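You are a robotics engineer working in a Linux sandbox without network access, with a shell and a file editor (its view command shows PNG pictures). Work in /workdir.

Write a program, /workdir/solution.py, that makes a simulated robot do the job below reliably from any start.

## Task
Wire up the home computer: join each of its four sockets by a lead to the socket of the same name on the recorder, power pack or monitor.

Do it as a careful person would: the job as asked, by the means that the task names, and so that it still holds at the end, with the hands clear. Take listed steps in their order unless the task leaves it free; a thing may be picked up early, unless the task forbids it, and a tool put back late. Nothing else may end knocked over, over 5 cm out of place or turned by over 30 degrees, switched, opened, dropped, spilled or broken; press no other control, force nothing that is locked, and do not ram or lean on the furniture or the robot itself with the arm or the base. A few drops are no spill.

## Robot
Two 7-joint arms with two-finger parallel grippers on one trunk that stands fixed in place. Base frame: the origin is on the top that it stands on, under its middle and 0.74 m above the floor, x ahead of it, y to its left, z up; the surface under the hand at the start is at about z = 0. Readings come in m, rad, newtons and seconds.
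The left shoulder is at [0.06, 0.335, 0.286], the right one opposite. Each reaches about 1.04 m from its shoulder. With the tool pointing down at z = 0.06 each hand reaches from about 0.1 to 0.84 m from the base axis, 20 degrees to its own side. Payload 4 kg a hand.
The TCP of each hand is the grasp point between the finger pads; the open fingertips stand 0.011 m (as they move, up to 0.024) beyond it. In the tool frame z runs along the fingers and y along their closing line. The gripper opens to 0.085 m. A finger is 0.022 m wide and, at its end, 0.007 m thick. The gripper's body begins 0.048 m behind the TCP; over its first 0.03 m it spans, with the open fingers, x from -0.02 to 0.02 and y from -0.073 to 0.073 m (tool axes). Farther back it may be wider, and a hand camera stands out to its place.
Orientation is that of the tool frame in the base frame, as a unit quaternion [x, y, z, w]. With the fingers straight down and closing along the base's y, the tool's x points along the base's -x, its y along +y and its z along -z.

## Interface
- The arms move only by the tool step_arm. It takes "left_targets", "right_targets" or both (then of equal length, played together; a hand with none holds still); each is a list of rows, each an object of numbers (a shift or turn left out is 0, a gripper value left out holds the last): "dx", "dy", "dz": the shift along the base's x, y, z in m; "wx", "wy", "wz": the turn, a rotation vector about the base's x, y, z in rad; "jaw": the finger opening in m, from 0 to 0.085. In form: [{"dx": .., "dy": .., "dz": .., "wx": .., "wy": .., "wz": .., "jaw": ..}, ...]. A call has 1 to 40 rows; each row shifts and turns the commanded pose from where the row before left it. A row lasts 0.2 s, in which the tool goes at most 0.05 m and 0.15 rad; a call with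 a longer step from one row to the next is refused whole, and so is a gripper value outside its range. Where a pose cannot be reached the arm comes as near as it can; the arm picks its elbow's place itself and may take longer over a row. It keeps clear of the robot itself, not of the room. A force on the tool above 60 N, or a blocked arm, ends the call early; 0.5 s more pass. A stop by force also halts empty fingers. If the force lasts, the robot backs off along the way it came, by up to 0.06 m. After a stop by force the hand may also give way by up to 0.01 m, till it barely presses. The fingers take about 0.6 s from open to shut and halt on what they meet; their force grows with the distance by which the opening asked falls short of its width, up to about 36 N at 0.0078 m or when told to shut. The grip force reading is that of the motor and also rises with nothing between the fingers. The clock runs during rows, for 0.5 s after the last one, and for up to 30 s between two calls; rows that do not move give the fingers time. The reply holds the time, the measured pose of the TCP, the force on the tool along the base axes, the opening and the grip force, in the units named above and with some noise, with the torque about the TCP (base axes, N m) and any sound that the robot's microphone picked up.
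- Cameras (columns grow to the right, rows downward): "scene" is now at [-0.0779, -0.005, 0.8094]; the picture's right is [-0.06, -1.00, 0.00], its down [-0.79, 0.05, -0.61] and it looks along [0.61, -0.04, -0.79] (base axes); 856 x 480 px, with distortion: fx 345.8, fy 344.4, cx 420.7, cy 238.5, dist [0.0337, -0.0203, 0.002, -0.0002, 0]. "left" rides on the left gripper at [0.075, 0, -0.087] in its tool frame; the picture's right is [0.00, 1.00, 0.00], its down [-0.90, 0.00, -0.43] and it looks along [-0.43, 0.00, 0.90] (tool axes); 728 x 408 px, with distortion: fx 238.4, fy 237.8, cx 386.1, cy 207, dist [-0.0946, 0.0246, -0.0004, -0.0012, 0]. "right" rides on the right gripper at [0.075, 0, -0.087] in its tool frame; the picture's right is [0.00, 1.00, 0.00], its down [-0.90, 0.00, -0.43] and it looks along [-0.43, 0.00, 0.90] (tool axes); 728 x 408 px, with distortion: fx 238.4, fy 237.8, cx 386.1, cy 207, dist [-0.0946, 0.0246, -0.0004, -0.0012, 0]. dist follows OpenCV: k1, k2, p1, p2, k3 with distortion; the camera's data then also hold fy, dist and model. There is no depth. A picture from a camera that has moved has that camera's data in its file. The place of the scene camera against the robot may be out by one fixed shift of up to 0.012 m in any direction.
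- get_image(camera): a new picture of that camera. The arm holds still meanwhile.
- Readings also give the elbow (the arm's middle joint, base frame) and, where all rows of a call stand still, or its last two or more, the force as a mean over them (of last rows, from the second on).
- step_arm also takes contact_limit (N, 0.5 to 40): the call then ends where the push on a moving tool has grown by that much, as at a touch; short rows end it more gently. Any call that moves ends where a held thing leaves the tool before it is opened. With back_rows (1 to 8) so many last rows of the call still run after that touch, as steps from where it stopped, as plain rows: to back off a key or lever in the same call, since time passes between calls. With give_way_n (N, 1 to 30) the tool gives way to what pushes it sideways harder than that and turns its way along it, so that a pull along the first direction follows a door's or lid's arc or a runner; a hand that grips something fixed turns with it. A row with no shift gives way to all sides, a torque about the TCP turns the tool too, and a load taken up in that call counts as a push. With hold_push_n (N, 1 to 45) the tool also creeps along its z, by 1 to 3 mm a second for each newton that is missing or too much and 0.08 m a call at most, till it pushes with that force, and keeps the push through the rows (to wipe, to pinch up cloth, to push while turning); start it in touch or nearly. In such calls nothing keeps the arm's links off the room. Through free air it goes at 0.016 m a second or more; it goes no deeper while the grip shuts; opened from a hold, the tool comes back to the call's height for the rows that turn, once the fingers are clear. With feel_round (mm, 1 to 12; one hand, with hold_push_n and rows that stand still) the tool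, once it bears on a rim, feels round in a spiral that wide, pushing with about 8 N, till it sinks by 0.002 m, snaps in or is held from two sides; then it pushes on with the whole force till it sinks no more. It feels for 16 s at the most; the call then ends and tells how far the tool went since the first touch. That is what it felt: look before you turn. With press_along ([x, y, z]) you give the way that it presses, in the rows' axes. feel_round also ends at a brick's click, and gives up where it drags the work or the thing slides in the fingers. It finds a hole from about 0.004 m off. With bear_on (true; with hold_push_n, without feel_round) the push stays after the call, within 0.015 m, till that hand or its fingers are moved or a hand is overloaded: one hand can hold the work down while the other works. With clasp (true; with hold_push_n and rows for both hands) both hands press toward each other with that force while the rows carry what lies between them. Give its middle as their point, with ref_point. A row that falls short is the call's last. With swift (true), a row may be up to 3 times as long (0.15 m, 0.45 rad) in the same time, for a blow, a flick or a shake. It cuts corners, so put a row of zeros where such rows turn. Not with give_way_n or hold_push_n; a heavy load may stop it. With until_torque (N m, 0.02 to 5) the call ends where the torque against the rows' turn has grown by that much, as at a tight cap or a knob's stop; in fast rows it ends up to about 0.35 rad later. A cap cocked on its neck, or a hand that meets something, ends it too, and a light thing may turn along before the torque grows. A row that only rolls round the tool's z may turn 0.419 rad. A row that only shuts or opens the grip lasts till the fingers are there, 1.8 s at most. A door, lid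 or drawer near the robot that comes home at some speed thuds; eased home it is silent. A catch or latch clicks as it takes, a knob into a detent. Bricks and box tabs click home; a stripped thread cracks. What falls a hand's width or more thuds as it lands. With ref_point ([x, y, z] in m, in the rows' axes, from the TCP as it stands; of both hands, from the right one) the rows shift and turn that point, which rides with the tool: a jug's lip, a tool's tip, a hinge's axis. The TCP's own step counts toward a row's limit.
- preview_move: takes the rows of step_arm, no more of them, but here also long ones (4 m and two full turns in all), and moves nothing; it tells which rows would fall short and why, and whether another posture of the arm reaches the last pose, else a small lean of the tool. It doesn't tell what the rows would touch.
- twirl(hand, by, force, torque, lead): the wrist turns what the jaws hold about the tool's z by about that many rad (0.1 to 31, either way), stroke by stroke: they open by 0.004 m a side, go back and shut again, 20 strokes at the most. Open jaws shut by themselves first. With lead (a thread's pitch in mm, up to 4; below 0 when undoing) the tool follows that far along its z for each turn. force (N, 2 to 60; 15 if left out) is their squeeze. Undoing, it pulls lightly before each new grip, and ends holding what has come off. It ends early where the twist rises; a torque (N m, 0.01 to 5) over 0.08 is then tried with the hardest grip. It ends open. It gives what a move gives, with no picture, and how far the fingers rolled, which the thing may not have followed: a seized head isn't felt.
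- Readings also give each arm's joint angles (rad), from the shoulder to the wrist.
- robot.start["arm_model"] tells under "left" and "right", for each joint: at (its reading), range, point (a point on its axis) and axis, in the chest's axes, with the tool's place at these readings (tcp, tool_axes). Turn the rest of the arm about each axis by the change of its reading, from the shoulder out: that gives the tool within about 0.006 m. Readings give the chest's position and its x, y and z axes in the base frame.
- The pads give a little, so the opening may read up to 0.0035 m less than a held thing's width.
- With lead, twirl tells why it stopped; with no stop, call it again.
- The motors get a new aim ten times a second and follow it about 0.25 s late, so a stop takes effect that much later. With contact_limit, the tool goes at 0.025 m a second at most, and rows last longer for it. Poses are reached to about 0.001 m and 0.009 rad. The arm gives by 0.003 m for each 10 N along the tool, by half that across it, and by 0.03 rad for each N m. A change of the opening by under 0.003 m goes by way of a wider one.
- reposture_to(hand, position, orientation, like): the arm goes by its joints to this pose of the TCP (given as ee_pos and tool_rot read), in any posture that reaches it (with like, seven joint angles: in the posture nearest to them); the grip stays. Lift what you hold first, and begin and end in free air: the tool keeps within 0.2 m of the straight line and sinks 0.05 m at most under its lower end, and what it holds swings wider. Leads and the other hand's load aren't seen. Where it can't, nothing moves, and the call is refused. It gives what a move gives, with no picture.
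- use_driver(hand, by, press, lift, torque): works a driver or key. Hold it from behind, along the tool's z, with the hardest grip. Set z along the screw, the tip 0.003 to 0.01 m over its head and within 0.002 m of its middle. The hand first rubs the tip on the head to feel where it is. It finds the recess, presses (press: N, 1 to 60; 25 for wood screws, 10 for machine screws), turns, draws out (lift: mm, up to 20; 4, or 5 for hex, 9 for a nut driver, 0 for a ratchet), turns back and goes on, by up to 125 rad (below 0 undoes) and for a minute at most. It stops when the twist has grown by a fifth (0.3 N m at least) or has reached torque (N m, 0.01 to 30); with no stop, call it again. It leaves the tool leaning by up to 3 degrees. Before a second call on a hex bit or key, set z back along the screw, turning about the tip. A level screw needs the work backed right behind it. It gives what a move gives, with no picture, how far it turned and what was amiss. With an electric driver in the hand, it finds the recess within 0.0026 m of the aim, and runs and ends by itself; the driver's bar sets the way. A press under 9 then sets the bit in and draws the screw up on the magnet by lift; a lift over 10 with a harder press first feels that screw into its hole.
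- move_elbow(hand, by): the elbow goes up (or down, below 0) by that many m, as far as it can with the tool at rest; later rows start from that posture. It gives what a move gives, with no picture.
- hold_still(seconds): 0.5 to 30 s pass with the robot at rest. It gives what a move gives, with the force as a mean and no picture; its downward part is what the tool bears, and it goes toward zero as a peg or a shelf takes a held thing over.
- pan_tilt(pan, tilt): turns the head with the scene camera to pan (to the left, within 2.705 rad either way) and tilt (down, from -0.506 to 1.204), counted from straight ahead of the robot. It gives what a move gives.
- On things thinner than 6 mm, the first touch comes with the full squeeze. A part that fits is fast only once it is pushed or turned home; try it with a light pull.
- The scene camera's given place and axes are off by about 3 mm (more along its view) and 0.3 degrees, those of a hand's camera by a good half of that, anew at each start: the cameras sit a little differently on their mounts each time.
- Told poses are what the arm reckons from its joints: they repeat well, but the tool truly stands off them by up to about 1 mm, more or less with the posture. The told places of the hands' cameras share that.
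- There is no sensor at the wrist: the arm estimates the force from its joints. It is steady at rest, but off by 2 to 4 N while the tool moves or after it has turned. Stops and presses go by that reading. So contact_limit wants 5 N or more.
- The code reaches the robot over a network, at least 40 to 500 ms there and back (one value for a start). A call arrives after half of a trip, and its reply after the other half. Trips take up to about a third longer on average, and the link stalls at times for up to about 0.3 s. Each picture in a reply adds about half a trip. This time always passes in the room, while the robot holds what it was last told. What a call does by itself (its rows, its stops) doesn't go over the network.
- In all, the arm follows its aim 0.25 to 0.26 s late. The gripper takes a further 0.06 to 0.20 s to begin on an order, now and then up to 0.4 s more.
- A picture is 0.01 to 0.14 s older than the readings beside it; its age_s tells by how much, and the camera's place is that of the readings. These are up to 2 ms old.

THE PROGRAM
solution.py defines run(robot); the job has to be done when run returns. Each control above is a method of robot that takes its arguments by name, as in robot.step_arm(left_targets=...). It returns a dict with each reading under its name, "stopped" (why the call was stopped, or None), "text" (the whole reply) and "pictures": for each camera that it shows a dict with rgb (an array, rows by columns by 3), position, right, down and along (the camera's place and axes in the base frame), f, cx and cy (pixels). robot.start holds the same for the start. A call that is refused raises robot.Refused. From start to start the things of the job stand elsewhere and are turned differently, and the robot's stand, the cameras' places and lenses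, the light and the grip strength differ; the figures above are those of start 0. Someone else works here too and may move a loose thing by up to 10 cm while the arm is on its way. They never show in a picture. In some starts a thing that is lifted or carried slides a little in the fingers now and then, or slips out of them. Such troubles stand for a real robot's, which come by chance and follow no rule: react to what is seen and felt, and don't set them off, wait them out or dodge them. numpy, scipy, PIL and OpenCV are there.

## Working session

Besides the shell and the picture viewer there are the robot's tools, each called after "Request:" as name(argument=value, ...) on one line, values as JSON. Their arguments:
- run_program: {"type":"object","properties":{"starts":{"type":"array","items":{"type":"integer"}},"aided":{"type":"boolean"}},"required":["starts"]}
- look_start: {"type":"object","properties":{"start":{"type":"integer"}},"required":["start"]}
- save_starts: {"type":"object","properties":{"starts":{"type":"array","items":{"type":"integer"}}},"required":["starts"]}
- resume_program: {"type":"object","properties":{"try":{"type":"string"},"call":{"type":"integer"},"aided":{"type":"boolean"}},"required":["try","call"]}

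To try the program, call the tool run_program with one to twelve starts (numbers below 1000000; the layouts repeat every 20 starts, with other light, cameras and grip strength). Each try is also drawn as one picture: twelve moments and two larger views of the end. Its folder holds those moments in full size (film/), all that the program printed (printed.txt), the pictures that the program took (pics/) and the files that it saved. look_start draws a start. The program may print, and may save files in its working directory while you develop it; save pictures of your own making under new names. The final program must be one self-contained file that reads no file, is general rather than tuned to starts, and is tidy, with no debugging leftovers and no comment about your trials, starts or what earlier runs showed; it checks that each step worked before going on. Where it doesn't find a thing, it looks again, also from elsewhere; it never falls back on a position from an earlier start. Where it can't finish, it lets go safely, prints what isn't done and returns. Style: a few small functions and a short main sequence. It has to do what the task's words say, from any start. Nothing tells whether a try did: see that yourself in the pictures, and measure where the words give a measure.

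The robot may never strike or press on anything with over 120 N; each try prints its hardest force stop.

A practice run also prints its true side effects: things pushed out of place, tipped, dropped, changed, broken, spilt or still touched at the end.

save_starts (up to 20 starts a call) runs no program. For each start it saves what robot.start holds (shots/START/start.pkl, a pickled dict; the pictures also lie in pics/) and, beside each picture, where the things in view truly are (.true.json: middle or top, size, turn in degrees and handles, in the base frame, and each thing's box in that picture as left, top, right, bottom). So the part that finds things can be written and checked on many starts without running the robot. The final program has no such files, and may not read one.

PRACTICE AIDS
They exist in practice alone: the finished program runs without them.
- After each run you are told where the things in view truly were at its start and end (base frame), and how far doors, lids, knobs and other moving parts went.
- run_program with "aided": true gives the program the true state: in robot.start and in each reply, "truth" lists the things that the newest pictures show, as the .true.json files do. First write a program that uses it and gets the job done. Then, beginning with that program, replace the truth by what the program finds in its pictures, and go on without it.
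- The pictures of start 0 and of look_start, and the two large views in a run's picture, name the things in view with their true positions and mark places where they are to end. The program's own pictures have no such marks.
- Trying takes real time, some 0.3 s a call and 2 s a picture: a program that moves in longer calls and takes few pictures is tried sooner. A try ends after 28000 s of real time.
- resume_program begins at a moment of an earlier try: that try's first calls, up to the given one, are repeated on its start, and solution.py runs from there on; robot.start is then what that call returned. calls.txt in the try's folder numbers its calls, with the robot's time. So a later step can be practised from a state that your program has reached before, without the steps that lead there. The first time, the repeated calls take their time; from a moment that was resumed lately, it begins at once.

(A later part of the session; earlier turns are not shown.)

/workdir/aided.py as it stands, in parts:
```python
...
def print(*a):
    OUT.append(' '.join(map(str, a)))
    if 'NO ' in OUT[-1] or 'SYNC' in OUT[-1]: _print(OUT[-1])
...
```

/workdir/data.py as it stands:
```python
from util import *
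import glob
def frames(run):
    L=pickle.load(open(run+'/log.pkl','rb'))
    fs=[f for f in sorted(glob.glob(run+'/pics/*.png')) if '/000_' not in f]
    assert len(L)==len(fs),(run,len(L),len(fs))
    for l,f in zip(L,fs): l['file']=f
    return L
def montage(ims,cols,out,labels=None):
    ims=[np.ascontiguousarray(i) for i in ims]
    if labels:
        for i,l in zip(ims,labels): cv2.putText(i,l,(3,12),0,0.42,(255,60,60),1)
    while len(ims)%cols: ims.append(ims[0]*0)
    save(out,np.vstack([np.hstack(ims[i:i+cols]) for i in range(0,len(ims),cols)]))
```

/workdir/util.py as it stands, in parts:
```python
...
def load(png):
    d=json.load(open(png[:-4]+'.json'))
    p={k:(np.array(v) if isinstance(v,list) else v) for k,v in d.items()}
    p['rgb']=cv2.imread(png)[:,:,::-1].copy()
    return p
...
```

View /workdir/tmp/a.png

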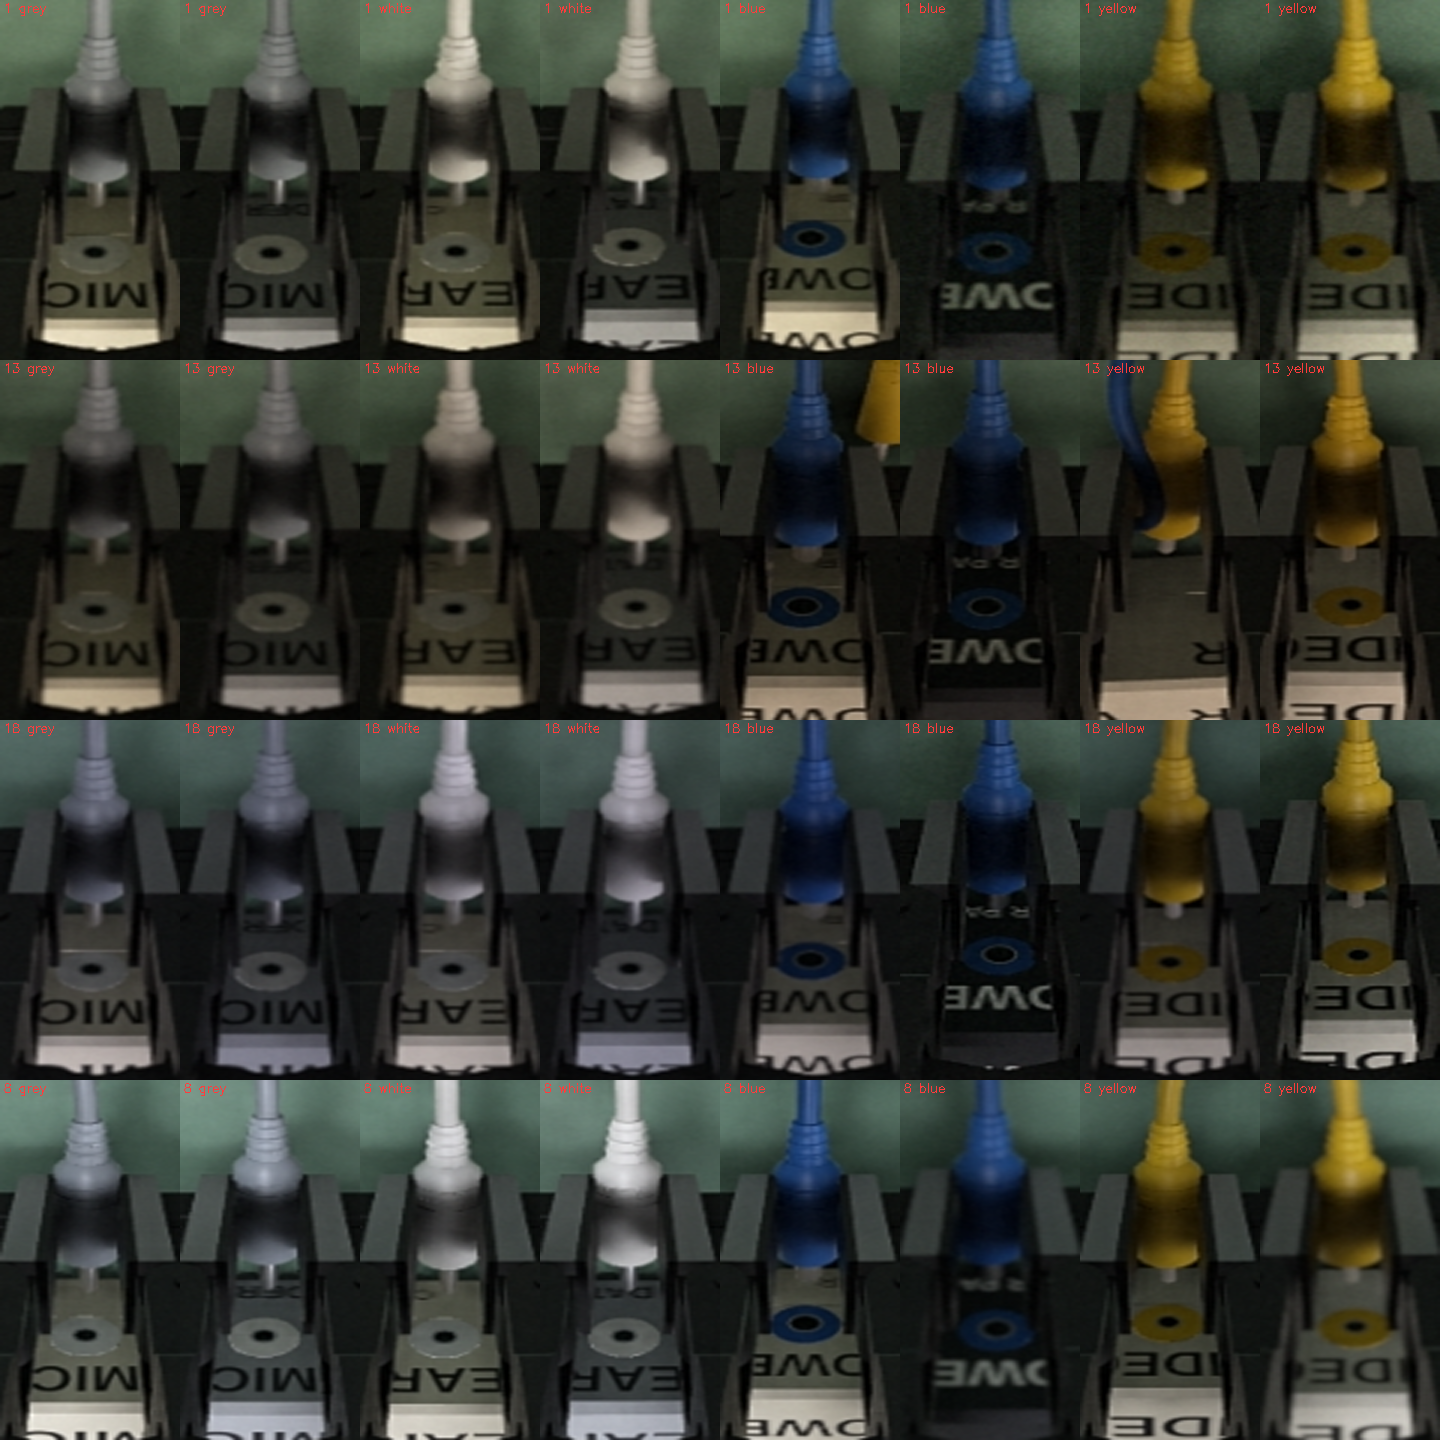

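```bash
cd /workdir; python -c "
from util import *
for s in range(20):
    d=pickle.load(open(f'shots/{s}/start.pkl','rb'))
    if s==0:
        for h in ('left','right'): print(d['arm_model'][h])
    print(s,d['left_ee_pos'],d['left_joint angles'],d['right_ee_pos'],d['right_joint angles'])
"; head -c 1200 runs/007_start6/calls.txt; grep -n "out of reach" runs/00*/out.txt | cut -c1-420 | head
```

```text
{'at': [0.02094, 0.38659, -0.65467, 1.54671, 0.24173, 1.29085, 2.43299], 'range': [[-3.05433, 3.05433], [-2.19911, 2.19911], [-3.05433, 3.05433], [0.03491, 2.53073], [-3.05433, 3.05433], [-2.04204, 2.04204], [-3.05433, 3.05433]], 'point': [[0.06, 0.33, -0.1283], [0.0601, 0.3354, 0.0], [0.1395, 0.3401, 0.1949], [0.2151, 0.3334, 0.3912], [0.3637, 0.1984, 0.335], [0.441, 0.1321, 0.3057], [0.4409, 0.1321, 0.1383]], 'axis': [[0.0, 0.0, -1.0], [0.0209, 0.9998, 0.0], [0.3769, -0.0079, 0.9262], [0.5805, 0.7812, -0.2295], [0.7307, -0.6242, -0.2766], [0.6496, 0.7602, 0.0005], [0.0001, 0.0006, -1.0]], 'slides': [False, False, False, False, False, False, False], 'tcp': [0.4409, 0.1322, -0.0038], 'tool_axes': [[-1.0, -0.0014, -0.0001], [-0.0014, 1.0, 0.0006], [0.0001, 0.0006, -1.0]]}
{'at': [-0.46181, 0.31992, -1.09223, 1.56713, 0.28588, 1.42733, 2.49006], 'range': [[-3.05433, 3.05433], [-2.19911, 2.19911], [-3.05433, 3.05433], [0.03491, 2.53073], [-3.05433, 3.05433], [-2.04204, 2.04204], [-3.05433, 3.05433]], 'point': [[0.06, -0.33, -0.1283], [0.0576, -0.3348, 0.0], [0.114, -0.37, 0.1997], [0.1697, -0.3945, 0.4012], [0.3304, -0.2645, 0.3735], [0.4138, -0.2009, 0.3586], [0.4139, -0.2006, 0.1911]], 'axis': [[0.0, 0.0, 1.0], [0.4456, 0.8952, 0.0], [-0.2815, 0.1401, -0.9493], [-0.5492, 0.7877, 0.2791], [-0.7879, -0.5994, 0.1413], [-0.6055, 0.7959, 0.0001], [-0.0012, -0.001, 1.0]], 'slides':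 [False, False, False, False, False, False, False], 'tcp': [0.4141, -0.2004, 0.0491], 'tool_axes': [[-1.0, 0.0012, -0.0012], [0.0012, 1.0, 0.001], [0.0012, 0.001, -1.0]]}
0 [0.4408, 0.1322, 0.2821] [0.021, 0.386, -0.654, 1.546, 0.243, 1.292, 2.433] [0.414, -0.2005, 0.3348] [-0.463, 0.319, -1.093, 1.567, 0.286, 1.428, 2.491]
1 [0.4413, 0.1295, 0.3376] [0.112, 0.335, -0.532, 1.405, 0.169, 1.447, 2.501] [0.4903, -0.2332, 0.2887] [-0.454, 0.56, -1.115, 1.484, 0.504, 1.41, 2.463]
2 [0.422, 0.1819, 0.2718] [-0.248, 0.349, -0.855, 1.684, 0.276, 1.236, 2.473] [0.4567, -0.2948, 0.3069] [-0.777, 0.641, -1.499, 1.574, 0.641, 1.525, 2.402]
3 [0.4483, 0.1021, 0.2817] [0.15, 0.421, -0.567, 1.478, 0.229, 1.309, 2.405] [0.4667, -0.2784, 0.2596] [-0.703, 0.721, -1.461, 1.649, 0.721, 1.436, 2.304]
4 [0.4429, 0.1237, 0.2564] [0.012, 0.438, -0.705, 1.583, 0.295, 1.232, 2.372] [0.4674, -0.2776, 0.3038] [-0.7, 0.635, -1.438, 1.546, 0.632, 1.51, 2.395]
5 [0.3672, 0.0833, 0.3506] [0.386, 0.218, -0.37, 1.485, 0.079, 1.452, 2.384] [0.4498, -0.3057, 0.2824] [-0.815, 0.607, -1.433, 1.656, 0.609, 1.422, 2.449]
6 [0.4537, 0.0729, 0.3664] [0.408, 0.396, -0.272, 1.185, 0.105, 1.574, 2.48] [0.3839, -0.2537, 0.3554] [2.145, -0.503, 1.339, 1.682, 0.489, 1.583, 2.311]
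7 [0.45, 0.0943, 0.2826] [0.232, 0.415, -0.464, 1.461, 0.188, 1.309, 2.431] [0.4497, -0.3055, 0.3026] [-0.826, 0.66, -1.548, 1.609, 0.661, 1.527, 2.391]
8 [0.5385, 0.0717, 0.2851] [0.257, 0.632, -0.475, 1.107, 0.274, 1.463, 2.461] [0.5193, -0.3409, 0.282] [-0.719, 0.733, -1.34, 1.435, 0.709, 1.522, 2.553]
9 [0.4288, 0.167, 0.2847] [-0.124, 0.333, -0.728, 1.623, 0.229, 1.271, 2.498] [0.4749, -0.2633, 0.334] [-0.628, 0.609, -1.405, 1.436, 0.6, 1.587, 2.412]
10 [0.4371, 0.1439, 0.3225] [0.058, 0.316, -0.553, 1.48, 0.168, 1.391, 2.522] [0.4229, -0.1803, 0.3428] [-0.344, 0.34, -1.025, 1.501, 0.291, 1.461, 2.457]
11 [0.45, 0.0952, 0.2579] [0.211, 0.438, -0.49, 1.518, 0.213, 1.239, 2.409] [0.5251, -0.2474, 0.2567] [-0.435, 0.658, -1.082, 1.45, 0.581, 1.379, 2.473]
12 [0.4389, 0.137, 0.3276] [-0.044, 0.365, -0.747, 1.445, 0.248, 1.428, 2.438] [0.4984, -0.2177, 0.2572] [-0.379, 0.592, -1.042, 1.52, 0.518, 1.33, 2.428]
13 [0.4371, 0.1417, 0.2746] [0.065, 0.356, -0.552, 1.59, 0.194, 1.253, 2.494] [0.4641, -0.2836, 0.3369] [-0.712, 0.559, -1.393, 1.471, 0.548, 1.56, 2.485]
14 [0.4286, 0.1667, 0.2969] [-0.113, 0.321, -0.714, 1.592, 0.215, 1.309, 2.51] [0.4965, -0.2204, 0.2722] [-0.394, 0.576, -1.061, 1.494, 0.506, 1.368, 2.442]
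15 [0.3672, 0.0819, 0.3635] [0.435, 0.211, -0.309, 1.449, 0.065, 1.491, 2.4] [0.4871, -0.2413, 0.3081] [-0.483, 0.532, -1.129, 1.456, 0.482, 1.454, 2.494]
16 [0.4266, 0.1715, 0.2741] [-0.194, 0.358, -0.822, 1.655, 0.274, 1.248, 2.457] [0.4648, -0.2806, 0.3502] [-0.688, 0.524, -1.344, 1.431, 0.508, 1.58, 2.525]
17 [0.445, 0.1164, 0.3282] [0.236, 0.342, -0.391, 1.4, 0.131, 1.424, 2.517] [0.5242, -0.3025, 0.2589] [-0.532, 0.604, -1.004, 1.471, 0.513, 1.346, 2.637]
18 [0.5358, 0.0906, 0.2714] [0.187, 0.62, -0.529, 1.19, 0.302, 1.407, 2.459] [0.505, -0.4838, 0.2817] [0.178, 0.48, 0.819, 1.445, -0.351, 1.368, -2.487]
19 [0.4256, 0.1734, 0.3074] [-0.047, 0.276, -0.588, 1.587, 0.155, 1.326, 2.58] [0.4982, -0.2178, 0.2792] [-0.389, 0.579, -1.073, 1.471, 0.51, 1.391, 2.436]
1 5.4 s step_arm
2 10.9 s step_arm
3 12.7 s step_arm
4 12.8 s get_image
5 14.4 s step_arm
6 14.5 s get_image
7 16.2 s step_arm
8 18.1 s step_arm
9 18.2 s get_image
10 19.7 s step_arm
11 19.9 s get_image
12 21.5 s step_arm
13 23.5 s step_arm
14 23.7 s get_image
15 25.4 s step_arm
16 25.5 s get_image
17 27.4 s step_arm
18 27.5 s get_image
19 28.6 s step_arm
20 30.2 s step_arm
21 31.3 s step_arm
22 31.4 s get_image
23 34.2 s step_arm
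24 34.3 s get_image
25 36.0 s step_arm
26 37.2 s step_arm
27 38.5 s step_arm
28 39.8 s step_arm
29 41.0 s step_arm
30 42.2 s step_arm
31 43.5 s step_arm
32 44.7 s step_arm
33 46.2 s step_arm
34 47.1 s step_arm
35 48.7 s step_arm
36 50.0 s step_arm
37 51.7 s step_arm
38 51.9 s get_image
39 53.4 s step_arm
40 53.5 s get_image
41 55.2 s step_arm
42 55.4 s get_image
43 57.1 s step_arm
44 57.2 s get_image
45 58.3 s step_arm
46 59.8 s step_arm
47 61.1 s step_arm
48 61.2 s get_image
49 64.2 s step_arm
50 64.3 s get_image
51 66.0 s step_arm
52 67.3 s step_arm
53 68.5 s step_arm
54 69.7 s step_arm
55 71.0 s step_arm
56 72.2 s step_arm
57 73.5 s step_arm
58 74.7 s step_arm
59 76.1 s step_arm
60 77.0 s step_arm
61 78.2 s step_arm
62 79.5 s step_arm
63 80.7 s step_arruns/007_start6/out.txt:107:r go      t=145.3 cmd=[ 0.567 -0.061  0.19 ] err=[-44.6  -2.4 -43.9] F=[2.4, 4.2, 3.2] w=0.0852 ['right hand out of reach, approached as far as the arm can: row 3 (row 3: joint 1 at its end (1 is at the shoulder); short by 0.032 m and 0.0 rad)']
runs/007_start6/out.txt:109:r go      t=146.7 cmd=[ 0.464  -0.0009  0.061 ] err=[ 46.  -48.8  64.5] F=[1.2, 3.1, 1.8] w=0.0504 ['right hand out of reach, approached as far as the arm can: row 2 (row 2: joint 1 at its end (1 is at the shoulder); short by 0.032 m and 0.052 rad)']
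runs/007_start6/out.txt:112:r go      t=147.9 cmd=[ 0.464  -0.0009  0.046 ] err=[ 40.  -42.5  67.8] F=[1.9, 2.2, 3.1] w=0.0244 ['right hand out of reach, approached as far as the arm can: row 1 (row 1: joint 1 at its end (1 is at the shoulder); short by 0.021 m and 0.035 rad)']
runs/007_start6/out.txt:114:r go      t=149.0 cmd=[ 0.464  -0.0009  0.025 ] err=[ 37.9 -41.4  83.2] F=[1.6, 3.3, 2.4] w=0.0244 ['right hand out of reach, approached as far as the arm can: row 2 (row 2: joint 1 at its end (1 is at the shoulder); short by 0.009 m and 0.0 rad)']
runs/007_start6/out.txt:163:r go      t=213.1 cmd=[ 0.477 -0.001  0.1  ] err=[  4.6 -45.   25.7] F=[1.6, 3.7, 1.1] w=0.0852 ['right hand out of reach, approached as far as the arm can: row 9 (row 9: joint 1 at its end (1 is at the shoulder); short by 0.014 m and 0.017 rad)']
runs/007_start6/out.txt:165:r go      t=214.9 cmd=[ 0.567 -0.001  0.19 ] err=[-80.7 -43.5 -62.3] F=[0.0, 2.6, 0.9] w=0.0852 ['right hand out of reach, approached as far as the arm can: row 1 (row 1: joint 1 at its end (1 is at the shoulder); short by 0.033 m and 0.017 rad)']
runs/007_start6/out.txt:172:r carry   t=223.0 cmd=[ 0.465  -0.001   0.0514] err=[ 21.2 -35.1  24.6] F=[2.0, 2.3, 2.1] w=0.012 ['right hand out of reach, approached as far as the arm can: row 8 (row 8: joint 1 at its end (1 is at the shoulder); short by 0.018 m and 0.017 rad)']
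runs/007_start6/out.txt:174:r near    t=224.1 cmd=[0.4238 0.0341 0.0268] err=[ 61.9 -70.2  48.7] F=[2.0, 2.3, 2.1] w=0.012 ['right hand out of reach, approached as far as the arm can: row 1 (row 1: joint 1 at its end (1 is at the shoulder); short by 0.005 m and 0.0 rad)']
runs/007_start6/out.txt:191:r go      t=250.5 cmd=[ 0.477 -0.001  0.1  ] err=[ 44.7 -37.2  10.1] F=[1.9, 2.4, 0.9] w=0.0852 ['right hand out of reach, approached as far as the arm can: row 1 (row 1: joint 1 at its end (1 is at the shoulder); short by 0.03 m and 0.105 rad)']
```

```bash
cd /workdir; cat > see.py <<'EOF'
from collections import namedtuple

import cv2
import numpy as np
from scipy.spatial.transform import Rotation

MM = 0.001
UP = np.array([0.0, 0.0, 1.0])
SOCKET_Z = 0.032     # height of the sockets over the table
PLUG_Z = 0.006       # height of a lying plug's axis
HALF_BODY = 0.016    # from the middle of a plug's body to its nose

Lead = namedtuple('Lead', 'hue pin')
LEADS = {'MIC': Lead('plain', 0.014), 'EAR': Lead('plain', 0.014),
         'POWER': Lead('blue', 0.010), 'VIDEO': Lead('yellow', 0.010)}


def heading(yaw):
    return np.array([np.cos(yaw), np.sin(yaw), 0.0])


def across(yaw):
    return heading(yaw + np.pi / 2)


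def grid(origin, first, second, a, b):
    """The points origin + a * first + b * second, with a down the rows and b along them."""
    return origin + a[:, None, None] * first + b[None, :, None] * second


def span(low, high, step=1.0):
    """Evenly spaced lengths in m, given in mm."""
    return np.arange(low, high + step / 2, step) * MM


def ramp(values, low, high):
    return np.clip((values - low) / (high - low), 0, 1)


class View:
    """A picture with its camera, and its colours measured against the green of the table."""

    def __init__(self, picture):
        self.picture = picture
        self.eye = np.array(picture['position'], float)
        self.axes = np.array([picture[key] for key in ('right', 'down', 'along')], float)
        rgb = cv2.GaussianBlur(np.asarray(picture['rgb'], np.float32), (0, 0), 0.6)
        log = np.log(rgb + 4)
        self.light = log.max(axis=2)
        tint = log[..., [0, 2]] - log[..., [1]]
        green = (tint[..., 0] < -0.08) & (tint[..., 1] < -0.05) & (rgb[..., 1] > 35)
        tint -= np.median(tint[green], axis=0) if green.any() else -0.2
        table = ((np.abs(tint).max(axis=2) < 0.09) & green).astype(np.float32)
        spread = lambda image: cv2.GaussianBlur(image, (0, 0), 20)
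        tint -= spread(tint * table[..., None]) / (spread(table)[..., None] + 0.02)
        self.red, self.blue = tint[..., 0].copy(), tint[..., 1].copy()
        yellow, blue = ramp(-self.blue, 0.2, 0.55), ramp(self.blue - self.red, 0.25, 0.5)
        self.thing = ramp(np.hypot(self.red, self.blue), 0.08, 0.19)
        self.hues = {'yellow': yellow, 'blue': blue,
                     'plain': self.thing * ramp(self.red, 0, 0.05) * ramp(self.blue, -0.05, 0)}

    def pixels(self, points):
        local = (np.asarray(points) - self.eye) @ self.axes.T
        depth = np.maximum(local[..., 2], MM)
        x, y = local[..., 0] / depth, local[..., 1] / depth
        k1, k2, p1, p2, k3 = self.picture['dist']
        r2 = x * x + y * y
        gain = 1 + r2 * (k1 + r2 * (k2 + r2 * k3))
        u = self.picture['f'] * (x * gain + 2 * p1 * x * y + p2 * (r2 + 2 * x * x)) + self.picture['cx']
        v = self.picture['fy'] * (y * gain + 2 * p2 * x * y + p1 * (r2 + 2 * y * y)) + self.picture['cy']
        return np.clip([u, v], -10, 5000).astype(np.float32)

    def sample(self, image, points):
        """What the image holds where a grid of points is seen; zero outside the picture."""
        return cv2.remap(image, *self.pixels(points), cv2.INTER_LINEAR)

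    def behind(self, point, z):
        """The point at height z on the line of sight through a point."""
        ray = point - self.eye
        return self.eye + ray * (z - self.eye[2]) / ray[2]


def peaks(score, floor, apart):
    """Rows and columns of the local maxima over a floor, the best first."""
    top = (score >= cv2.dilate(score, np.ones((2 * apart + 1,) * 2, np.uint8))) & (score > floor)
    return sorted(map(tuple, np.argwhere(top)), key=lambda at: -score[at])


def circle(yaw, radius, count=8):
    turns = np.arange(count) * 2 * np.pi / count
    return radius * (np.outer(np.cos(turns), across(yaw)) + np.outer(np.sin(turns), UP))


def find_holes(view, middle, deep, wide, yaw=0.0, step=1.0):
    """Dark holes in evenly lit upright rings at the sockets' height, the plainest first."""
    points = grid(middle, heading(yaw), across(yaw), span(-deep, deep, step), span(-wide, wide, step))
    ring = np.array([view.sample(view.light, points + offset) for offset in circle(yaw, 5.7 * MM)])
    hole = np.mean([view.sample(view.light, points + offset) for offset in circle(yaw, 1.2 * MM, 4)], axis=0)
    score = cv2.GaussianBlur(ring.mean(axis=0) - 2 * ring.std(axis=0) - hole, (0, 0), 0.7 / step)
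    score[hole < 1] = 0
    return [(points[at], score[at]) for at in peaks(score, 0.03, int(8 / step))]
EOF
cat > tmp/common.py <<'EOF'
import sys; sys.path.insert(0,'.')
from data import *
SOCK = {'VIDEO': [('test monitor', 0), ('home computer', 0.105)], 'POWER': [('power pack', 0), ('home computer', 0.045)],
        'EAR': [('home computer', -0.045), ('data recorder', -0.03)], 'MIC': [('home computer', -0.105), ('data recorder', 0.03)]}
def axis(a): return np.array([np.cos(a),np.sin(a),0])
def tsock(D,name,i):
    d, off = SOCK[name][i]
    if d not in D: return None
    d = D[d]; yaw = np.radians(d['yaw'] - 90)
    return np.array([*d['centre'][:2], 0.032]) + 0.11 * axis(yaw) + off * axis(yaw + np.pi/2), yaw
RUNS=sorted(glob.glob('runs/00[67]*'))
def allframes(r):
    L=frames(r); D={}
    for l in L[:5]+L[::-1][:0]:
        for t in l['truth']: D[t['name']]=t
    for l in L:
        for t in l['truth']: D[t['name']]=t
        l['D']=dict(D); l['run']=r[9:]
    return L
EOF
cat > tmp/ts.py <<'EOF'
from common import *
from see import *
for r in RUNS:
    L=allframes(r)
    for l in (L[0],L[2]):
        v=View(load(l['file']))
        H=find_holes(v,np.array([0.43,v.eye[1],0.032]),130,200)
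        S=[(n,i,tsock(l['D'],n,i)) for n in SOCK for i in (0,1)]
        out=[];used=set()
        for n,i,s in S:
            if s is None or abs(s[0][1]-v.eye[1])>0.19: continue
            k=min(range(len(H)),key=lambda k:np.linalg.norm(H[k][0]-s[0]))
            e=(H[k][0]-s[0])*1000
            if np.linalg.norm(e)<10: used.add(k); out.append(f'{n}{i} {H[k][1]:.2f} ({e[0]:.0f},{e[1]:.0f})')
            else: out.append(f'{n}{i} MISS')
        print(l['run'],l['hand'][0],' '.join(out),'| false',[round(float(H[k][1]),2) for k in range(len(H)) if k not in used][:5])
EOF
time python tmp/ts.py
```

```text
start0 l VIDEO0 0.47 (-4,5) VIDEO1 0.53 (-4,-0) POWER0 0.78 (-3,-0) POWER1 0.57 (-3,-0) | false [0.2, 0.18, 0.15, 0.1, 0.1]
start0 r EAR0 0.56 (4,-1) EAR1 0.56 (3,1) MIC0 0.56 (4,0) MIC1 0.56 (3,1) | false [0.17, 0.17, 0.16, 0.15, 0.15]
start3 l VIDEO0 0.66 (-1,0) VIDEO1 0.54 (2,2) POWER0 0.77 (0,2) | false [0.23, 0.22, 0.18, 0.14, 0.11]
start3 r POWER1 0.61 (-2,1) EAR0 0.77 (-2,-0) EAR1 0.89 (-2,1) MIC0 0.85 (-2,1) MIC1 0.92 (-2,1) | false [0.28, 0.26, 0.25, 0.22, 0.21]
start7 l VIDEO0 0.49 (5,1) VIDEO1 0.41 (4,4) POWER0 0.60 (5,3) | false [0.17, 0.14, 0.11, 0.11, 0.1]
start7 r POWER1 0.65 (-3,4) EAR0 0.89 (-2,2) EAR1 0.77 (-4,-3) MIC0 1.01 (-2,1) MIC1 0.93 (-4,-2) | false [0.33, 0.32, 0.3, 0.27, 0.27]
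start1 l VIDEO0 0.49 (0,-1) VIDEO1 0.44 (-1,-3) POWER0 0.59 (-2,-1) POWER1 0.52 (-1,-4) | false [0.16, 0.11, 0.11, 0.1, 0.1]
start1 r EAR0 0.59 (-1,-4) EAR1 0.73 (-1,-0) MIC0 0.70 (-1,-3) MIC1 0.76 (-0,-1) | false [0.18, 0.15, 0.15, 0.14, 0.13]
start10 l VIDEO0 0.51 (0,1) VIDEO1 0.43 (0,0) POWER0 0.66 (0,0) POWER1 0.47 (2,1) | false [0.14, 0.14, 0.14, 0.14, 0.12]
start10 r EAR0 0.53 (0,-1) EAR1 0.63 (-0,-1) MIC0 0.55 (1,-1) MIC1 0.61 (-0,-1) | false [0.16, 0.16, 0.16, 0.14, 0.13]
start11 l VIDEO0 0.84 (5,-4) VIDEO1 0.93 (6,-1) POWER0 0.84 (5,-1) POWER1 0.70 (6,-1) | false [0.25, 0.22, 0.21, 0.18, 0.16]
start11 r EAR0 0.64 (-1,2) EAR1 0.65 (0,2) MIC0 0.47 (0,2) MIC1 0.69 (0,2) | false [0.25, 0.17, 0.16, 0.15, 0.15]
start12 l VIDEO0 0.58 (2,2) VIDEO1 0.61 (1,0) POWER0 0.69 (1,1) POWER1 0.64 (1,0) | false [0.15, 0.15, 0.15, 0.14, 0.12]
start12 r EAR0 0.50 (3,-2) EAR1 0.53 (3,2) MIC0 0.55 (3,-1) MIC1 0.55 (4,1) | false [0.17, 0.16, 0.16, 0.13, 0.13]
start13 l VIDEO0 0.72 (2,0) VIDEO1 0.66 (1,1) POWER0 0.77 (1,2) POWER1 0.60 (0,-0) | false [0.26, 0.25, 0.2, 0.19, 0.19]
start13 r EAR0 0.51 (1,-2) EAR1 0.51 (3,-0) MIC0 0.60 (2,-2) MIC1 0.56 (2,-1) | false [0.21, 0.17, 0.16, 0.15, 0.15]
start18 l VIDEO0 0.76 (5,-1) POWER0 0.77 (5,0) | false [0.05, 0.04, 0.04]
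start18 r VIDEO1 0.47 (2,-2) POWER1 0.55 (2,-1) EAR0 0.59 (1,0) EAR1 0.59 (1,2) MIC0 0.60 (1,1) MIC1 0.57 (-0,1) | false [0.2, 0.14, 0.14, 0.08, 0.07]
start2 l VIDEO0 0.64 (1,-2) VIDEO1 0.56 (2,-1) POWER0 0.69 (1,-0) POWER1 0.54 (2,-1) | false [0.21, 0.16, 0.15, 0.13, 0.13]
start2 r EAR0 0.56 (3,-3) EAR1 0.65 (3,2) MIC0 0.60 (3,-2) MIC1 0.63 (3,1) | false [0.21, 0.21, 0.19, 0.18, 0.17]
start5 l VIDEO0 0.62 (0,4) VIDEO1 0.60 (1,2) POWER0 0.63 (-1,3) | false [0.14, 0.09, 0.09, 0.04, 0.04]
start5 r POWER1 0.32 (2,-2) EAR0 0.32 (1,-1) EAR1 0.35 (0,-2) MIC0 0.35 (1,-1) MIC1 0.33 (0,-2) | false [0.14, 0.14, 0.13, 0.12, 0.09]
start6 l VIDEO0 0.36 (1,-3) VIDEO1 0.39 (3,3) POWER0 0.45 (0,1) | false [0.12, 0.12, 0.11, 0.09, 0.07]
start6 r POWER1 0.54 (6,-1) EAR0 0.63 (4,1) EAR1 0.53 (4,5) MIC0 0.69 (4,1) MIC1 0.64 (4,4) | false [0.27, 0.23, 0.19, 0.16, 0.15]
start8 l VIDEO0 0.49 (-2,2) VIDEO1 0.36 (2,1) POWER0 0.59 (0,1) | false [0.17, 0.16, 0.14, 0.14, 0.12]
start8 r POWER1 0.75 (-6,2) EAR0 0.89 (-6,1) EAR1 0.91 (-6,-1) MIC0 0.98 (-5,0) MIC1 1.03 (-4,0) | false [0.31, 0.29, 0.29, 0.28, 0.27]
real	0m5.796s
user	0m5.809s
sys	0m0.223s
```

```bash
cd /workdir; cat >> see.py <<'EOF'


def face_yaw(view, hole):
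    """The way a face looks, from the run of the level edges above and below one of its sockets."""
    def sharpness(yaw):
        strip = view.sample(view.light, grid(hole, heading(yaw), across(yaw), span(-55, 55, 0.5), span(-32, 32)))
        return np.sum(np.diff(strip.mean(axis=1)) ** 2)
    return max(np.radians(np.arange(-30, 30.1, 0.5)), key=sharpness)


def ring_hue(view, hole):
    ring = hole + circle(0, 5.7 * MM)[None]
    red, blue = (view.sample(tint, ring).mean() for tint in (view.red, view.blue))
    return 'yellow' if red - blue > 0.45 else 'blue' if blue - red > 0.2 else 'plain'


def label_match(view, hole, yaw, word, width):
    """How well the print over a socket fits a word, from -1 to 1."""
    ink = np.zeros((60, 200), np.uint8)
    cv2.putText(ink, word, (5, 50), cv2.FONT_HERSHEY_SIMPLEX, 2, 255, 6)
    x, y, w, h = cv2.boundingRect(ink)
    ink = cv2.resize(ink[y:y + h, x:x + w].astype(np.float32), (2 * width, 18), interpolation=cv2.INTER_AREA)
    ink = cv2.GaussianBlur(np.pad(ink, ((3, 3), (31 - width,) * 2)), (0, 0), 2)
    seen = view.sample(view.light, grid(hole, -UP, across(yaw), span(-24, -7, 0.5), span(-18, 18, 0.5)))
    return cv2.matchTemplate(-seen, ink, cv2.TM_CCOEFF_NORMED).max()
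EOF
cat > tmp/ts2.py <<'EOF'
from common import *
from see import *
res={}
for r in RUNS:
    L=allframes(r)
    for l in L:
        k=l['tag'].split()[0]
        if k not in('sockets','socket'): continue
        v=View(load(l['file']))
        S=[(n,i,tsock(l['D'],n,i)) for n in SOCK for i in (0,1)]
        for n,i,s in S:
            if s is None or abs(s[0][1]-v.eye[1])>0.19: continue
            if k=='socket' and l['tag']!=f'socket {n} {i}': continue
            H=find_holes(v,s[0],12,12,step=0.5)
            if not H: print('none',l['run'],l['tag']); continue
            h,sc=H[0]; yaw=face_yaw(v,h); hue=ring_hue(v,h)
            ring = h + circle(0, 5.7 * MM)[None]
            rb=v.sample(v.red,ring).mean()-v.sample(v.blue,ring).mean()
            m=label_match(v,h,yaw,'EAR',26)-label_match(v,h,yaw,'MIC',23)
            res.setdefault((k,n,i),[]).append([sc,*((h-s[0])[:2]*1000),np.degrees(yaw-s[1]),rb,m])
            if hue!=LEADS[n].hue: print('HUE',l['run'],l['tag'],n,hue)
for k,v in sorted(res.items()):
    v=np.array(v); print(k,len(v),' '.join(f'[{a:.2f} {b:.2f}]' for a,b in zip(v.min(0),v.max(0))))
EOF
time python tmp/ts2.py
```

```text
('socket', 'EAR', 0) 13 [0.64 1.16] [-3.50 3.50] [-3.00 3.50] [-0.50 0.50] [0.11 0.16] [0.32 0.48]
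('socket', 'EAR', 1) 13 [0.63 1.14] [-3.50 3.00] [-2.00 3.00] [-0.50 0.50] [0.09 0.14] [0.38 0.49]
('socket', 'MIC', 0) 13 [0.65 1.15] [-4.00 3.00] [-2.50 2.00] [-0.50 0.50] [0.11 0.16] [-0.55 -0.50]
('socket', 'MIC', 1) 13 [0.64 1.18] [-3.50 3.50] [-1.50 3.00] [-0.50 0.50] [0.10 0.16] [-0.56 -0.50]
('socket', 'POWER', 0) 13 [0.82 1.18] [-3.00 3.50] [-1.50 2.50] [-0.50 1.00] [-1.12 -0.99] [-0.13 -0.02]
('socket', 'POWER', 1) 13 [0.89 1.24] [-3.50 4.00] [-3.00 3.00] [-0.50 0.50] [-1.09 -0.66] [-0.02 0.08]
('socket', 'VIDEO', 0) 13 [0.60 1.20] [-3.50 4.50] [-2.50 3.00] [-0.50 0.00] [1.40 1.78] [-0.09 0.03]
('socket', 'VIDEO', 1) 13 [0.58 1.26] [-3.00 4.00] [-1.50 3.00] [-0.50 0.00] [1.34 1.86] [-0.09 0.03]
('sockets', 'EAR', 0) 13 [0.32 0.91] [-5.50 4.50] [-4.00 3.00] [-1.50 1.00] [0.11 0.16] [0.26 0.49]
('sockets', 'EAR', 1) 13 [0.35 0.94] [-5.00 4.00] [-3.50 5.00] [-33.00 3.00] [0.09 0.15] [0.01 0.52]
('sockets', 'MIC', 0) 13 [0.35 1.02] [-5.50 4.00] [-3.00 2.50] [-1.50 0.50] [0.11 0.18] [-0.56 -0.50]
('sockets', 'MIC', 1) 13 [0.34 1.04] [-5.00 4.00] [-2.00 4.00] [-1.00 1.00] [0.09 0.16] [-0.55 -0.45]
('sockets', 'POWER', 0) 13 [0.46 0.88] [-3.00 5.00] [-1.50 2.50] [-0.50 1.00] [-0.95 -0.79] [-0.10 -0.04]
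('sockets', 'POWER', 1) 13 [0.33 0.75] [-6.00 6.50] [-3.50 4.00] [-1.50 1.00] [-0.75 -0.31] [0.01 0.10]
('sockets', 'VIDEO', 0) 13 [0.37 0.85] [-3.50 5.50] [-4.00 5.00] [-1.00 0.50] [1.15 1.44] [-0.02 0.06]
('sockets', 'VIDEO', 1) 13 [0.37 0.94] [-3.00 6.00] [-3.00 4.50] [-1.00 30.00] [1.12 1.42] [-0.08 0.05]
real	0m41.521s
user	0m41.283s
sys	0m0.171s
```

```bash
cd /workdir; python - <<'EOF'
s=open('see.py').read()
s=s.replace("return 'yellow' if red - blue > 0.45 else 'blue' if blue - red > 0.2 else 'plain'","return 'yellow' if red - blue > 0.6 else 'blue' if red - blue < -0.1 else 'plain'")
s+='''

Plug = namedtuple('Plug', 'hue at yaw fit pale')


def half_width(along):
    """Half the width of a plug and its cable, that far behind the middle of its body."""
    return np.interp(along / MM, [-17.5, -17, 12, 16, 28, 29], [-2, 6, 6, 3.5, 2.5, 2]) * MM


def plug_pattern(yaw):
    """Weights that add up to 1 over a lone plug, seen from above at 1 mm a pixel."""
    x, y = np.meshgrid(span(-42, 42), span(-42, 42), indexing='ij')
    along, side = x * np.cos(yaw) + y * np.sin(yaw), np.abs(y * np.cos(yaw) - x * np.sin(yaw))
    outside = side - half_width(along)
    near = (along > -24 * MM) & (along < 40 * MM) & (side < np.where(along < 18 * MM, 11 * MM, 8 * MM))
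    inner = ramp(-outside, -MM / 2, MM / 2) * near
    outer = ramp(outside, MM / 2, 1.5 * MM) * near * (side > 2.5 * MM)
    return (inner / inner.sum() - outer / outer.sum()).astype(np.float32)


def find_plugs(view, hue, middle, deep, wide, yaws):
    """The plugs of one hue that lie round a place, the best fit first. Yaw runs from pin to cable."""
    points = grid(np.r_[middle[:2], PLUG_Z], heading(0), across(0), span(-deep - 42, deep + 42), span(-wide - 42, wide + 42))
    mask = view.sample(view.hues[hue], points)
    fits = np.array([cv2.matchTemplate(mask, plug_pattern(yaw), cv2.TM_CCORR) for yaw in yaws])
    plugs = []
    for at in peaks(fits.max(axis=0), 0.3, 6):
        place, yaw = points[at[0] + 42, at[1] + 42], yaws[fits[:, at[0], at[1]].argmax()]
        if all(np.linalg.norm(place - other.at) > 12 * MM for other in plugs):
            plugs.append(Plug(hue, place, yaw, fits[:, at[0], at[1]].max(), paleness(view, place, yaw)))
    return plugs


def paleness(view, place, yaw):
    """High for a white plug, low for a grey one."""
    body = grid(place, heading(yaw), across(yaw), span(-10, 10), span(-2, 2))
    around = grid(place, heading(yaw), across(yaw), span(-20, 20, 2), span(-24, 24, 2))
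    table = view.sample(view.light, around)[view.sample(view.thing, around) < 0.5]
    bright = np.median(view.sample(view.light, body)) - (np.median(table) if table.size else np.inf)
    return np.median(view.sample(view.red, body) - view.sample(view.blue, body)), bright
'''
open('see.py','w').write(s)
EOF
cat > tmp/tp.py <<'EOF'
from common import *
from see import *
HUE={'yellow':'yellow','blue':'blue','white':'plain','grey':'plain'}
rows=[];false=[]
for r in RUNS:
    L=allframes(r)
    for fi,l in enumerate(L):
        k=l['tag'].split()[0]
        if k!='plugs' or fi not in(1,3,11,23,35,47): continue
        v=View(load(l['file']))
        S=[s[0] for s in (tsock(l['D'],n,i) for n in SOCK for i in (0,1)) if s is not None]
        for hue in ('yellow','blue','plain'):
            P=find_plugs(v,hue,np.array([0.54,v.eye[1]]),150,250,np.radians(np.arange(-100,101,10)))
            P=[p for p in P if p.at[0]>min(S,key=lambda s:abs(s[1]-p.at[1]))[0]+0.015]
            used=set()
            for t in l['truth']:
                if 'plug' in t['name'] and HUE[t['name'].split()[0]]==hue and t['centre'][2]<0.02 and abs(t['centre'][1]-v.eye[1])<0.24:
                    pin=0.014 if hue=='plain' else 0.010; yaw=np.radians(t['yaw']-90)
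                    g=np.array(t['centre'])+(pin+0.016-(pin+0.044)/2)*axis(yaw)
                    c=[j for j,p in enumerate(P) if np.linalg.norm(p.at-g)<0.012]
                    if not c: print('MISS',l['run'],fi,t); continue
                    p=P[c[0]]; used.add(c[0])
                    rows.append((t['name'],l['run'],fi,p.fit,(p.at-g)@axis(yaw)*1000,(p.at-g)@across(yaw)*1000,np.degrees(p.yaw-yaw),*p.pale))
            false+=[(round(float(p.fit),2),l['run'],fi,hue,p.at[:2].round(3).tolist(),round(np.degrees(p.yaw))) for j,p in enumerate(P) if j not in used and abs(p.at[1]-v.eye[1])<0.23]
for n in sorted({r[0] for r in rows}):
    v=np.array([r[3:] for r in rows if r[0]==n],float); print(n,len(v),'\n',np.percentile(v,[0,5,50,95,100],axis=0).T.round(2).tolist())
print(sorted([(round(float(r[3]),2),)+r[:3] for r in rows])[:12])
for f in sorted(false,reverse=True)[:25]: print(f)
EOF
time python tmp/tp.py
```

```text
MISS start11 35 {'name': 'yellow plug', 'centre': [0.478, -0.022, 0.006], 'size': [0.012, 0.012, 0.054], 'yaw': 86.0, 'tilt': 90, 'foot_top_z': [0.0, 0.012]}
MISS start13 35 {'name': 'yellow plug', 'centre': [0.485, -0.024, 0.006], 'size': [0.012, 0.012, 0.054], 'yaw': 81.0, 'tilt': 90, 'foot_top_z': [0.0, 0.012]}
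MISS start2 11 {'name': 'yellow plug', 'centre': [0.483, -0.029, 0.006], 'size': [0.012, 0.012, 0.054], 'yaw': 91.0, 'tilt': 90, 'foot_top_z': [0.0, 0.012]}
blue plug 48 
 [[0.7, 0.73, 0.85, 0.93, 0.95], [-4.01, -2.36, 0.03, 4.04, 4.45], [-4.37, -2.73, 0.56, 2.94, 3.45], [-6.0, -6.0, 0.0, 4.0, 5.0], [-1.08, -1.03, -0.89, -0.79, -0.7], [0.06, 0.09, 0.31, 0.43, 0.47]]
grey plug 39 
 [[0.68, 0.76, 0.85, 0.92, 0.92], [-3.87, -3.15, -0.35, 2.05, 2.15], [-2.97, -1.81, -0.0, 2.9, 3.75], [-5.0, -4.1, -1.0, 4.1, 5.0], [-0.03, -0.03, -0.01, 0.01, 0.03], [0.18, 0.19, 0.27, 0.34, 0.4]]
white plug 66 
 [[0.61, 0.65, 0.83, 0.92, 0.94], [-5.41, -3.72, 0.0, 2.93, 9.0], [-4.0, -2.77, 0.37, 3.04, 4.46], [-37.0, -3.0, 0.0, 3.75, 6.0], [0.01, 0.02, 0.09, 0.12, 0.12], [0.32, 0.41, 0.54, 0.64, 0.67]]
yellow plug 78 
 [[0.64, 0.67, 0.77, 0.9, 0.93], [-3.93, -2.17, 0.99, 4.71, 9.71], [-6.0, -2.85, 0.98, 3.73, 4.8], [-8.0, -6.0, -1.0, 4.0, 9.0], [0.93, 1.03, 1.37, 1.59, 1.67], [0.22, 0.29, 0.53, 0.7, 0.75]]
[(0.61, 'white plug', 'start10', 23), (0.61, 'white plug', 'start6', 3), (0.64, 'yellow plug', 'start3', 23), (0.65, 'white plug', 'start11', 11), (0.65, 'white plug', 'start12', 11), (0.66, 'yellow plug', 'start18', 35), (0.66, 'yellow plug', 'start3', 35), (0.67, 'white plug', 'start6', 3), (0.67, 'yellow plug', 'start0', 35), (0.67, 'yellow plug', 'start11', 3), (0.67, 'yellow plug', 'start2', 3), (0.67, 'yellow plug', 'start3', 11)]
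(0.78, 'start11', 1, 'plain', [0.688, 0.315], -90)
(0.78, 'start10', 1, 'plain', [0.686, 0.041], 90)
(0.77, 'start6', 1, 'plain', [0.682, 0.117], -90)
(0.77, 'start12', 3, 'plain', [0.687, -0.016], 90)
(0.77, 'start10', 1, 'plain', [0.686, -0.05], -90)
(0.77, 'start10', 1, 'plain', [0.684, 0.29], -90)
(0.77, 'start1', 1, 'plain', [0.685, 0.294], -90)
(0.76, 'start2', 1, 'plain', [0.685, 0.102], 90)
(0.76, 'start2', 1, 'plain', [0.684, 0.4], 90)
(0.76, 'start18', 35, 'plain', [0.636, -0.088], 90)
(0.76, 'start18', 35, 'plain', [0.635, -0.158], -90)
(0.76, 'start13', 3, 'plain', [0.685, -0.022], 90)
(0.76, 'start13', 1, 'plain', [0.686, -0.047], -90)
(0.76, 'start12', 1, 'plain', [0.685, -0.058], -90)
(0.76, 'start11', 35, 'plain', [0.688, 0.316], -90)
(0.76, 'start11', 35, 'plain', [0.688, 0.04], 90)
(0.76, 'start0', 1, 'plain', [0.685, 0.256], -90)
(0.75, 'start2', 3, 'plain', [0.686, -0.025], 90)
(0.75, 'start2', 3, 'plain', [0.685, -0.005], 90)
(0.75, 'start2', 1, 'plain', [0.685, 0.055], 90)
(0.75, 'start18', 35, 'plain', [0.635, 0.286], 90)
(0.75, 'start18', 11, 'plain', [0.632, -0.143], 90)
(0.75, 'start13', 1, 'plain', [0.686, 0.386], 90)
(0.75, 'start13', 1, 'plain', [0.686, 0.304], -90)
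(0.75, 'start13', 1, 'plain', [0.686, 0.022], 90)
real	0m33.442s
user	0m33.311s
sys	0m0.335s
```

```bash
cd /workdir; python - <<'EOF'
s=open('see.py').read()
s=s.replace('''    def sample(self, image, points):
        """What the image holds where a grid of points is seen; zero outside the picture."""
        return cv2.remap(image, *self.pixels(points), cv2.INTER_LINEAR)''','''    def sample(self, image, points, unseen=0.0):
        """What the image holds where a grid of points is seen."""
        return cv2.remap(image, *self.pixels(points), cv2.INTER_LINEAR, borderValue=unseen)''')
s=s.replace('''    mask = view.sample(view.hues[hue], points)
''','''    mask = view.sample(view.hues[hue], points)
    broad = cv2.morphologyEx(view.sample(view.thing, points, unseen=1.0), cv2.MORPH_OPEN, disc(31))
    mask = np.maximum(mask - cv2.dilate(broad, disc(5)), 0) if hue == 'plain' else mask
''')
s=s.replace('''class View:''','''def disc(size):
    return cv2.getStructuringElement(cv2.MORPH_ELLIPSE, (size, size))


class View:''')
open('see.py','w').write(s)
EOF
time python tmp/tp.py; cat > tmp/v.py <<'EOF'
from common import *
from see import *
ims=[];lab=[]
for a in sys.argv[1:]:
    r,fi=a.split(':'); l=allframes(glob.glob('runs/00[67]_start'+r)[0])[int(fi)]
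    p=load(l['file']); v=View(p)
    pts=grid(np.array([0.54,v.eye[1],0.006]),-heading(0),-across(0),span(-160,160),span(-300,300))
    ims+=[v.sample(p['rgb'],pts),(np.dstack([v.sample(v.hues[h],pts) for h in('yellow','plain','blue')])*255).astype(np.uint8)]; lab+=[a,'']
montage(ims,2,'tmp/a.png',lab)
EOF
python tmp/v.py 11:35 13:35 2:11 18:35
```

```text
MISS start11 35 {'name': 'yellow plug', 'centre': [0.478, -0.022, 0.006], 'size': [0.012, 0.012, 0.054], 'yaw': 86.0, 'tilt': 90, 'foot_top_z': [0.0, 0.012]}
MISS start13 35 {'name': 'yellow plug', 'centre': [0.485, -0.024, 0.006], 'size': [0.012, 0.012, 0.054], 'yaw': 81.0, 'tilt': 90, 'foot_top_z': [0.0, 0.012]}
MISS start2 11 {'name': 'yellow plug', 'centre': [0.483, -0.029, 0.006], 'size': [0.012, 0.012, 0.054], 'yaw': 91.0, 'tilt': 90, 'foot_top_z': [0.0, 0.012]}
blue plug 48 
 [[0.7, 0.73, 0.85, 0.93, 0.95], [-4.01, -2.36, 0.03, 4.04, 4.45], [-4.37, -2.73, 0.56, 2.94, 3.45], [-6.0, -6.0, 0.0, 4.0, 5.0], [-1.08, -1.03, -0.89, -0.79, -0.7], [0.06, 0.09, 0.31, 0.43, 0.47]]
grey plug 39 
 [[0.68, 0.76, 0.85, 0.92, 0.92], [-3.87, -3.15, -0.35, 2.05, 2.15], [-2.97, -1.81, -0.0, 2.9, 3.75], [-5.0, -4.1, -1.0, 4.1, 5.0], [-0.03, -0.03, -0.01, 0.01, 0.03], [0.18, 0.19, 0.27, 0.34, 0.4]]
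white plug 66 
 [[0.61, 0.65, 0.83, 0.92, 0.94], [-5.41, -3.72, 0.0, 3.78, 9.0], [-4.0, -2.77, 0.37, 3.11, 4.46], [-37.0, -3.0, 0.0, 3.75, 6.0], [0.01, 0.02, 0.09, 0.12, 0.12], [0.32, 0.41, 0.54, 0.64, 0.67]]
yellow plug 78 
 [[0.64, 0.67, 0.77, 0.9, 0.93], [-3.93, -2.17, 0.99, 4.71, 9.71], [-6.0, -2.85, 0.98, 3.73, 4.8], [-8.0, -6.0, -1.0, 4.0, 9.0], [0.93, 1.03, 1.37, 1.59, 1.67], [0.22, 0.29, 0.53, 0.7, 0.75]]
[(0.61, 'white plug', 'start10', 23), (0.61, 'white plug', 'start6', 3), (0.64, 'yellow plug', 'start3', 23), (0.65, 'white plug', 'start11', 11), (0.65, 'white plug', 'start12', 11), (0.66, 'yellow plug', 'start18', 35), (0.66, 'yellow plug', 'start3', 35), (0.67, 'white plug', 'start6', 3), (0.67, 'yellow plug', 'start0', 35), (0.67, 'yellow plug', 'start11', 3), (0.67, 'yellow plug', 'start2', 3), (0.67, 'yellow plug', 'start3', 11)]
(0.74, 'start13', 35, 'yellow', [0.496, -0.027], 0)
(0.73, 'start13', 3, 'plain', [0.661, -0.248], -90)
(0.72, 'start12', 11, 'plain', [0.529, -0.12], 0)
(0.7, 'start0', 11, 'plain', [0.442, -0.149], 0)
(0.69, 'start3', 23, 'plain', [0.477, -0.19], 0)
(0.68, 'start3', 11, 'plain', [0.476, -0.196], 0)
(0.68, 'start1', 23, 'plain', [0.432, -0.149], 0)
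(0.67, 'start11', 23, 'plain', [0.425, -0.137], 0)
(0.67, 'start0', 23, 'plain', [0.442, -0.146], 0)
(0.66, 'start6', 11, 'plain', [0.442, -0.196], 0)
(0.66, 'start2', 23, 'plain', [0.442, -0.138], 0)
(0.66, 'start1', 23, 'plain', [0.42, -0.266], 0)
(0.65, 'start8', 23, 'plain', [0.472, -0.188], 0)
(0.65, 'start6', 23, 'plain', [0.424, -0.31], 0)
(0.65, 'start2', 11, 'plain', [0.441, -0.144], 0)
(0.65, 'start13', 11, 'plain', [0.441, -0.145], 0)
(0.65, 'start12', 23, 'plain', [0.436, -0.134], 0)
(0.65, 'start11', 23, 'plain', [0.556, -0.225], 100)
(0.65, 'start1', 11, 'plain', [0.431, -0.154], 0)
(0.64, 'start3', 23, 'plain', [0.567, -0.141], -20)
(0.64, 'start2', 23, 'plain', [0.426, -0.252], 0)
(0.64, 'start13', 23, 'plain', [0.437, -0.263], 0)
(0.63, 'start12', 23, 'plain', [0.424, -0.256], 0)
(0.63, 'start0', 23, 'plain', [0.425, -0.262], 0)
(0.62, 'start7', 11, 'plain', [0.487, -0.197], -10)
real	0m33.712s
user	0m33.841s
sys	0m0.413s
```

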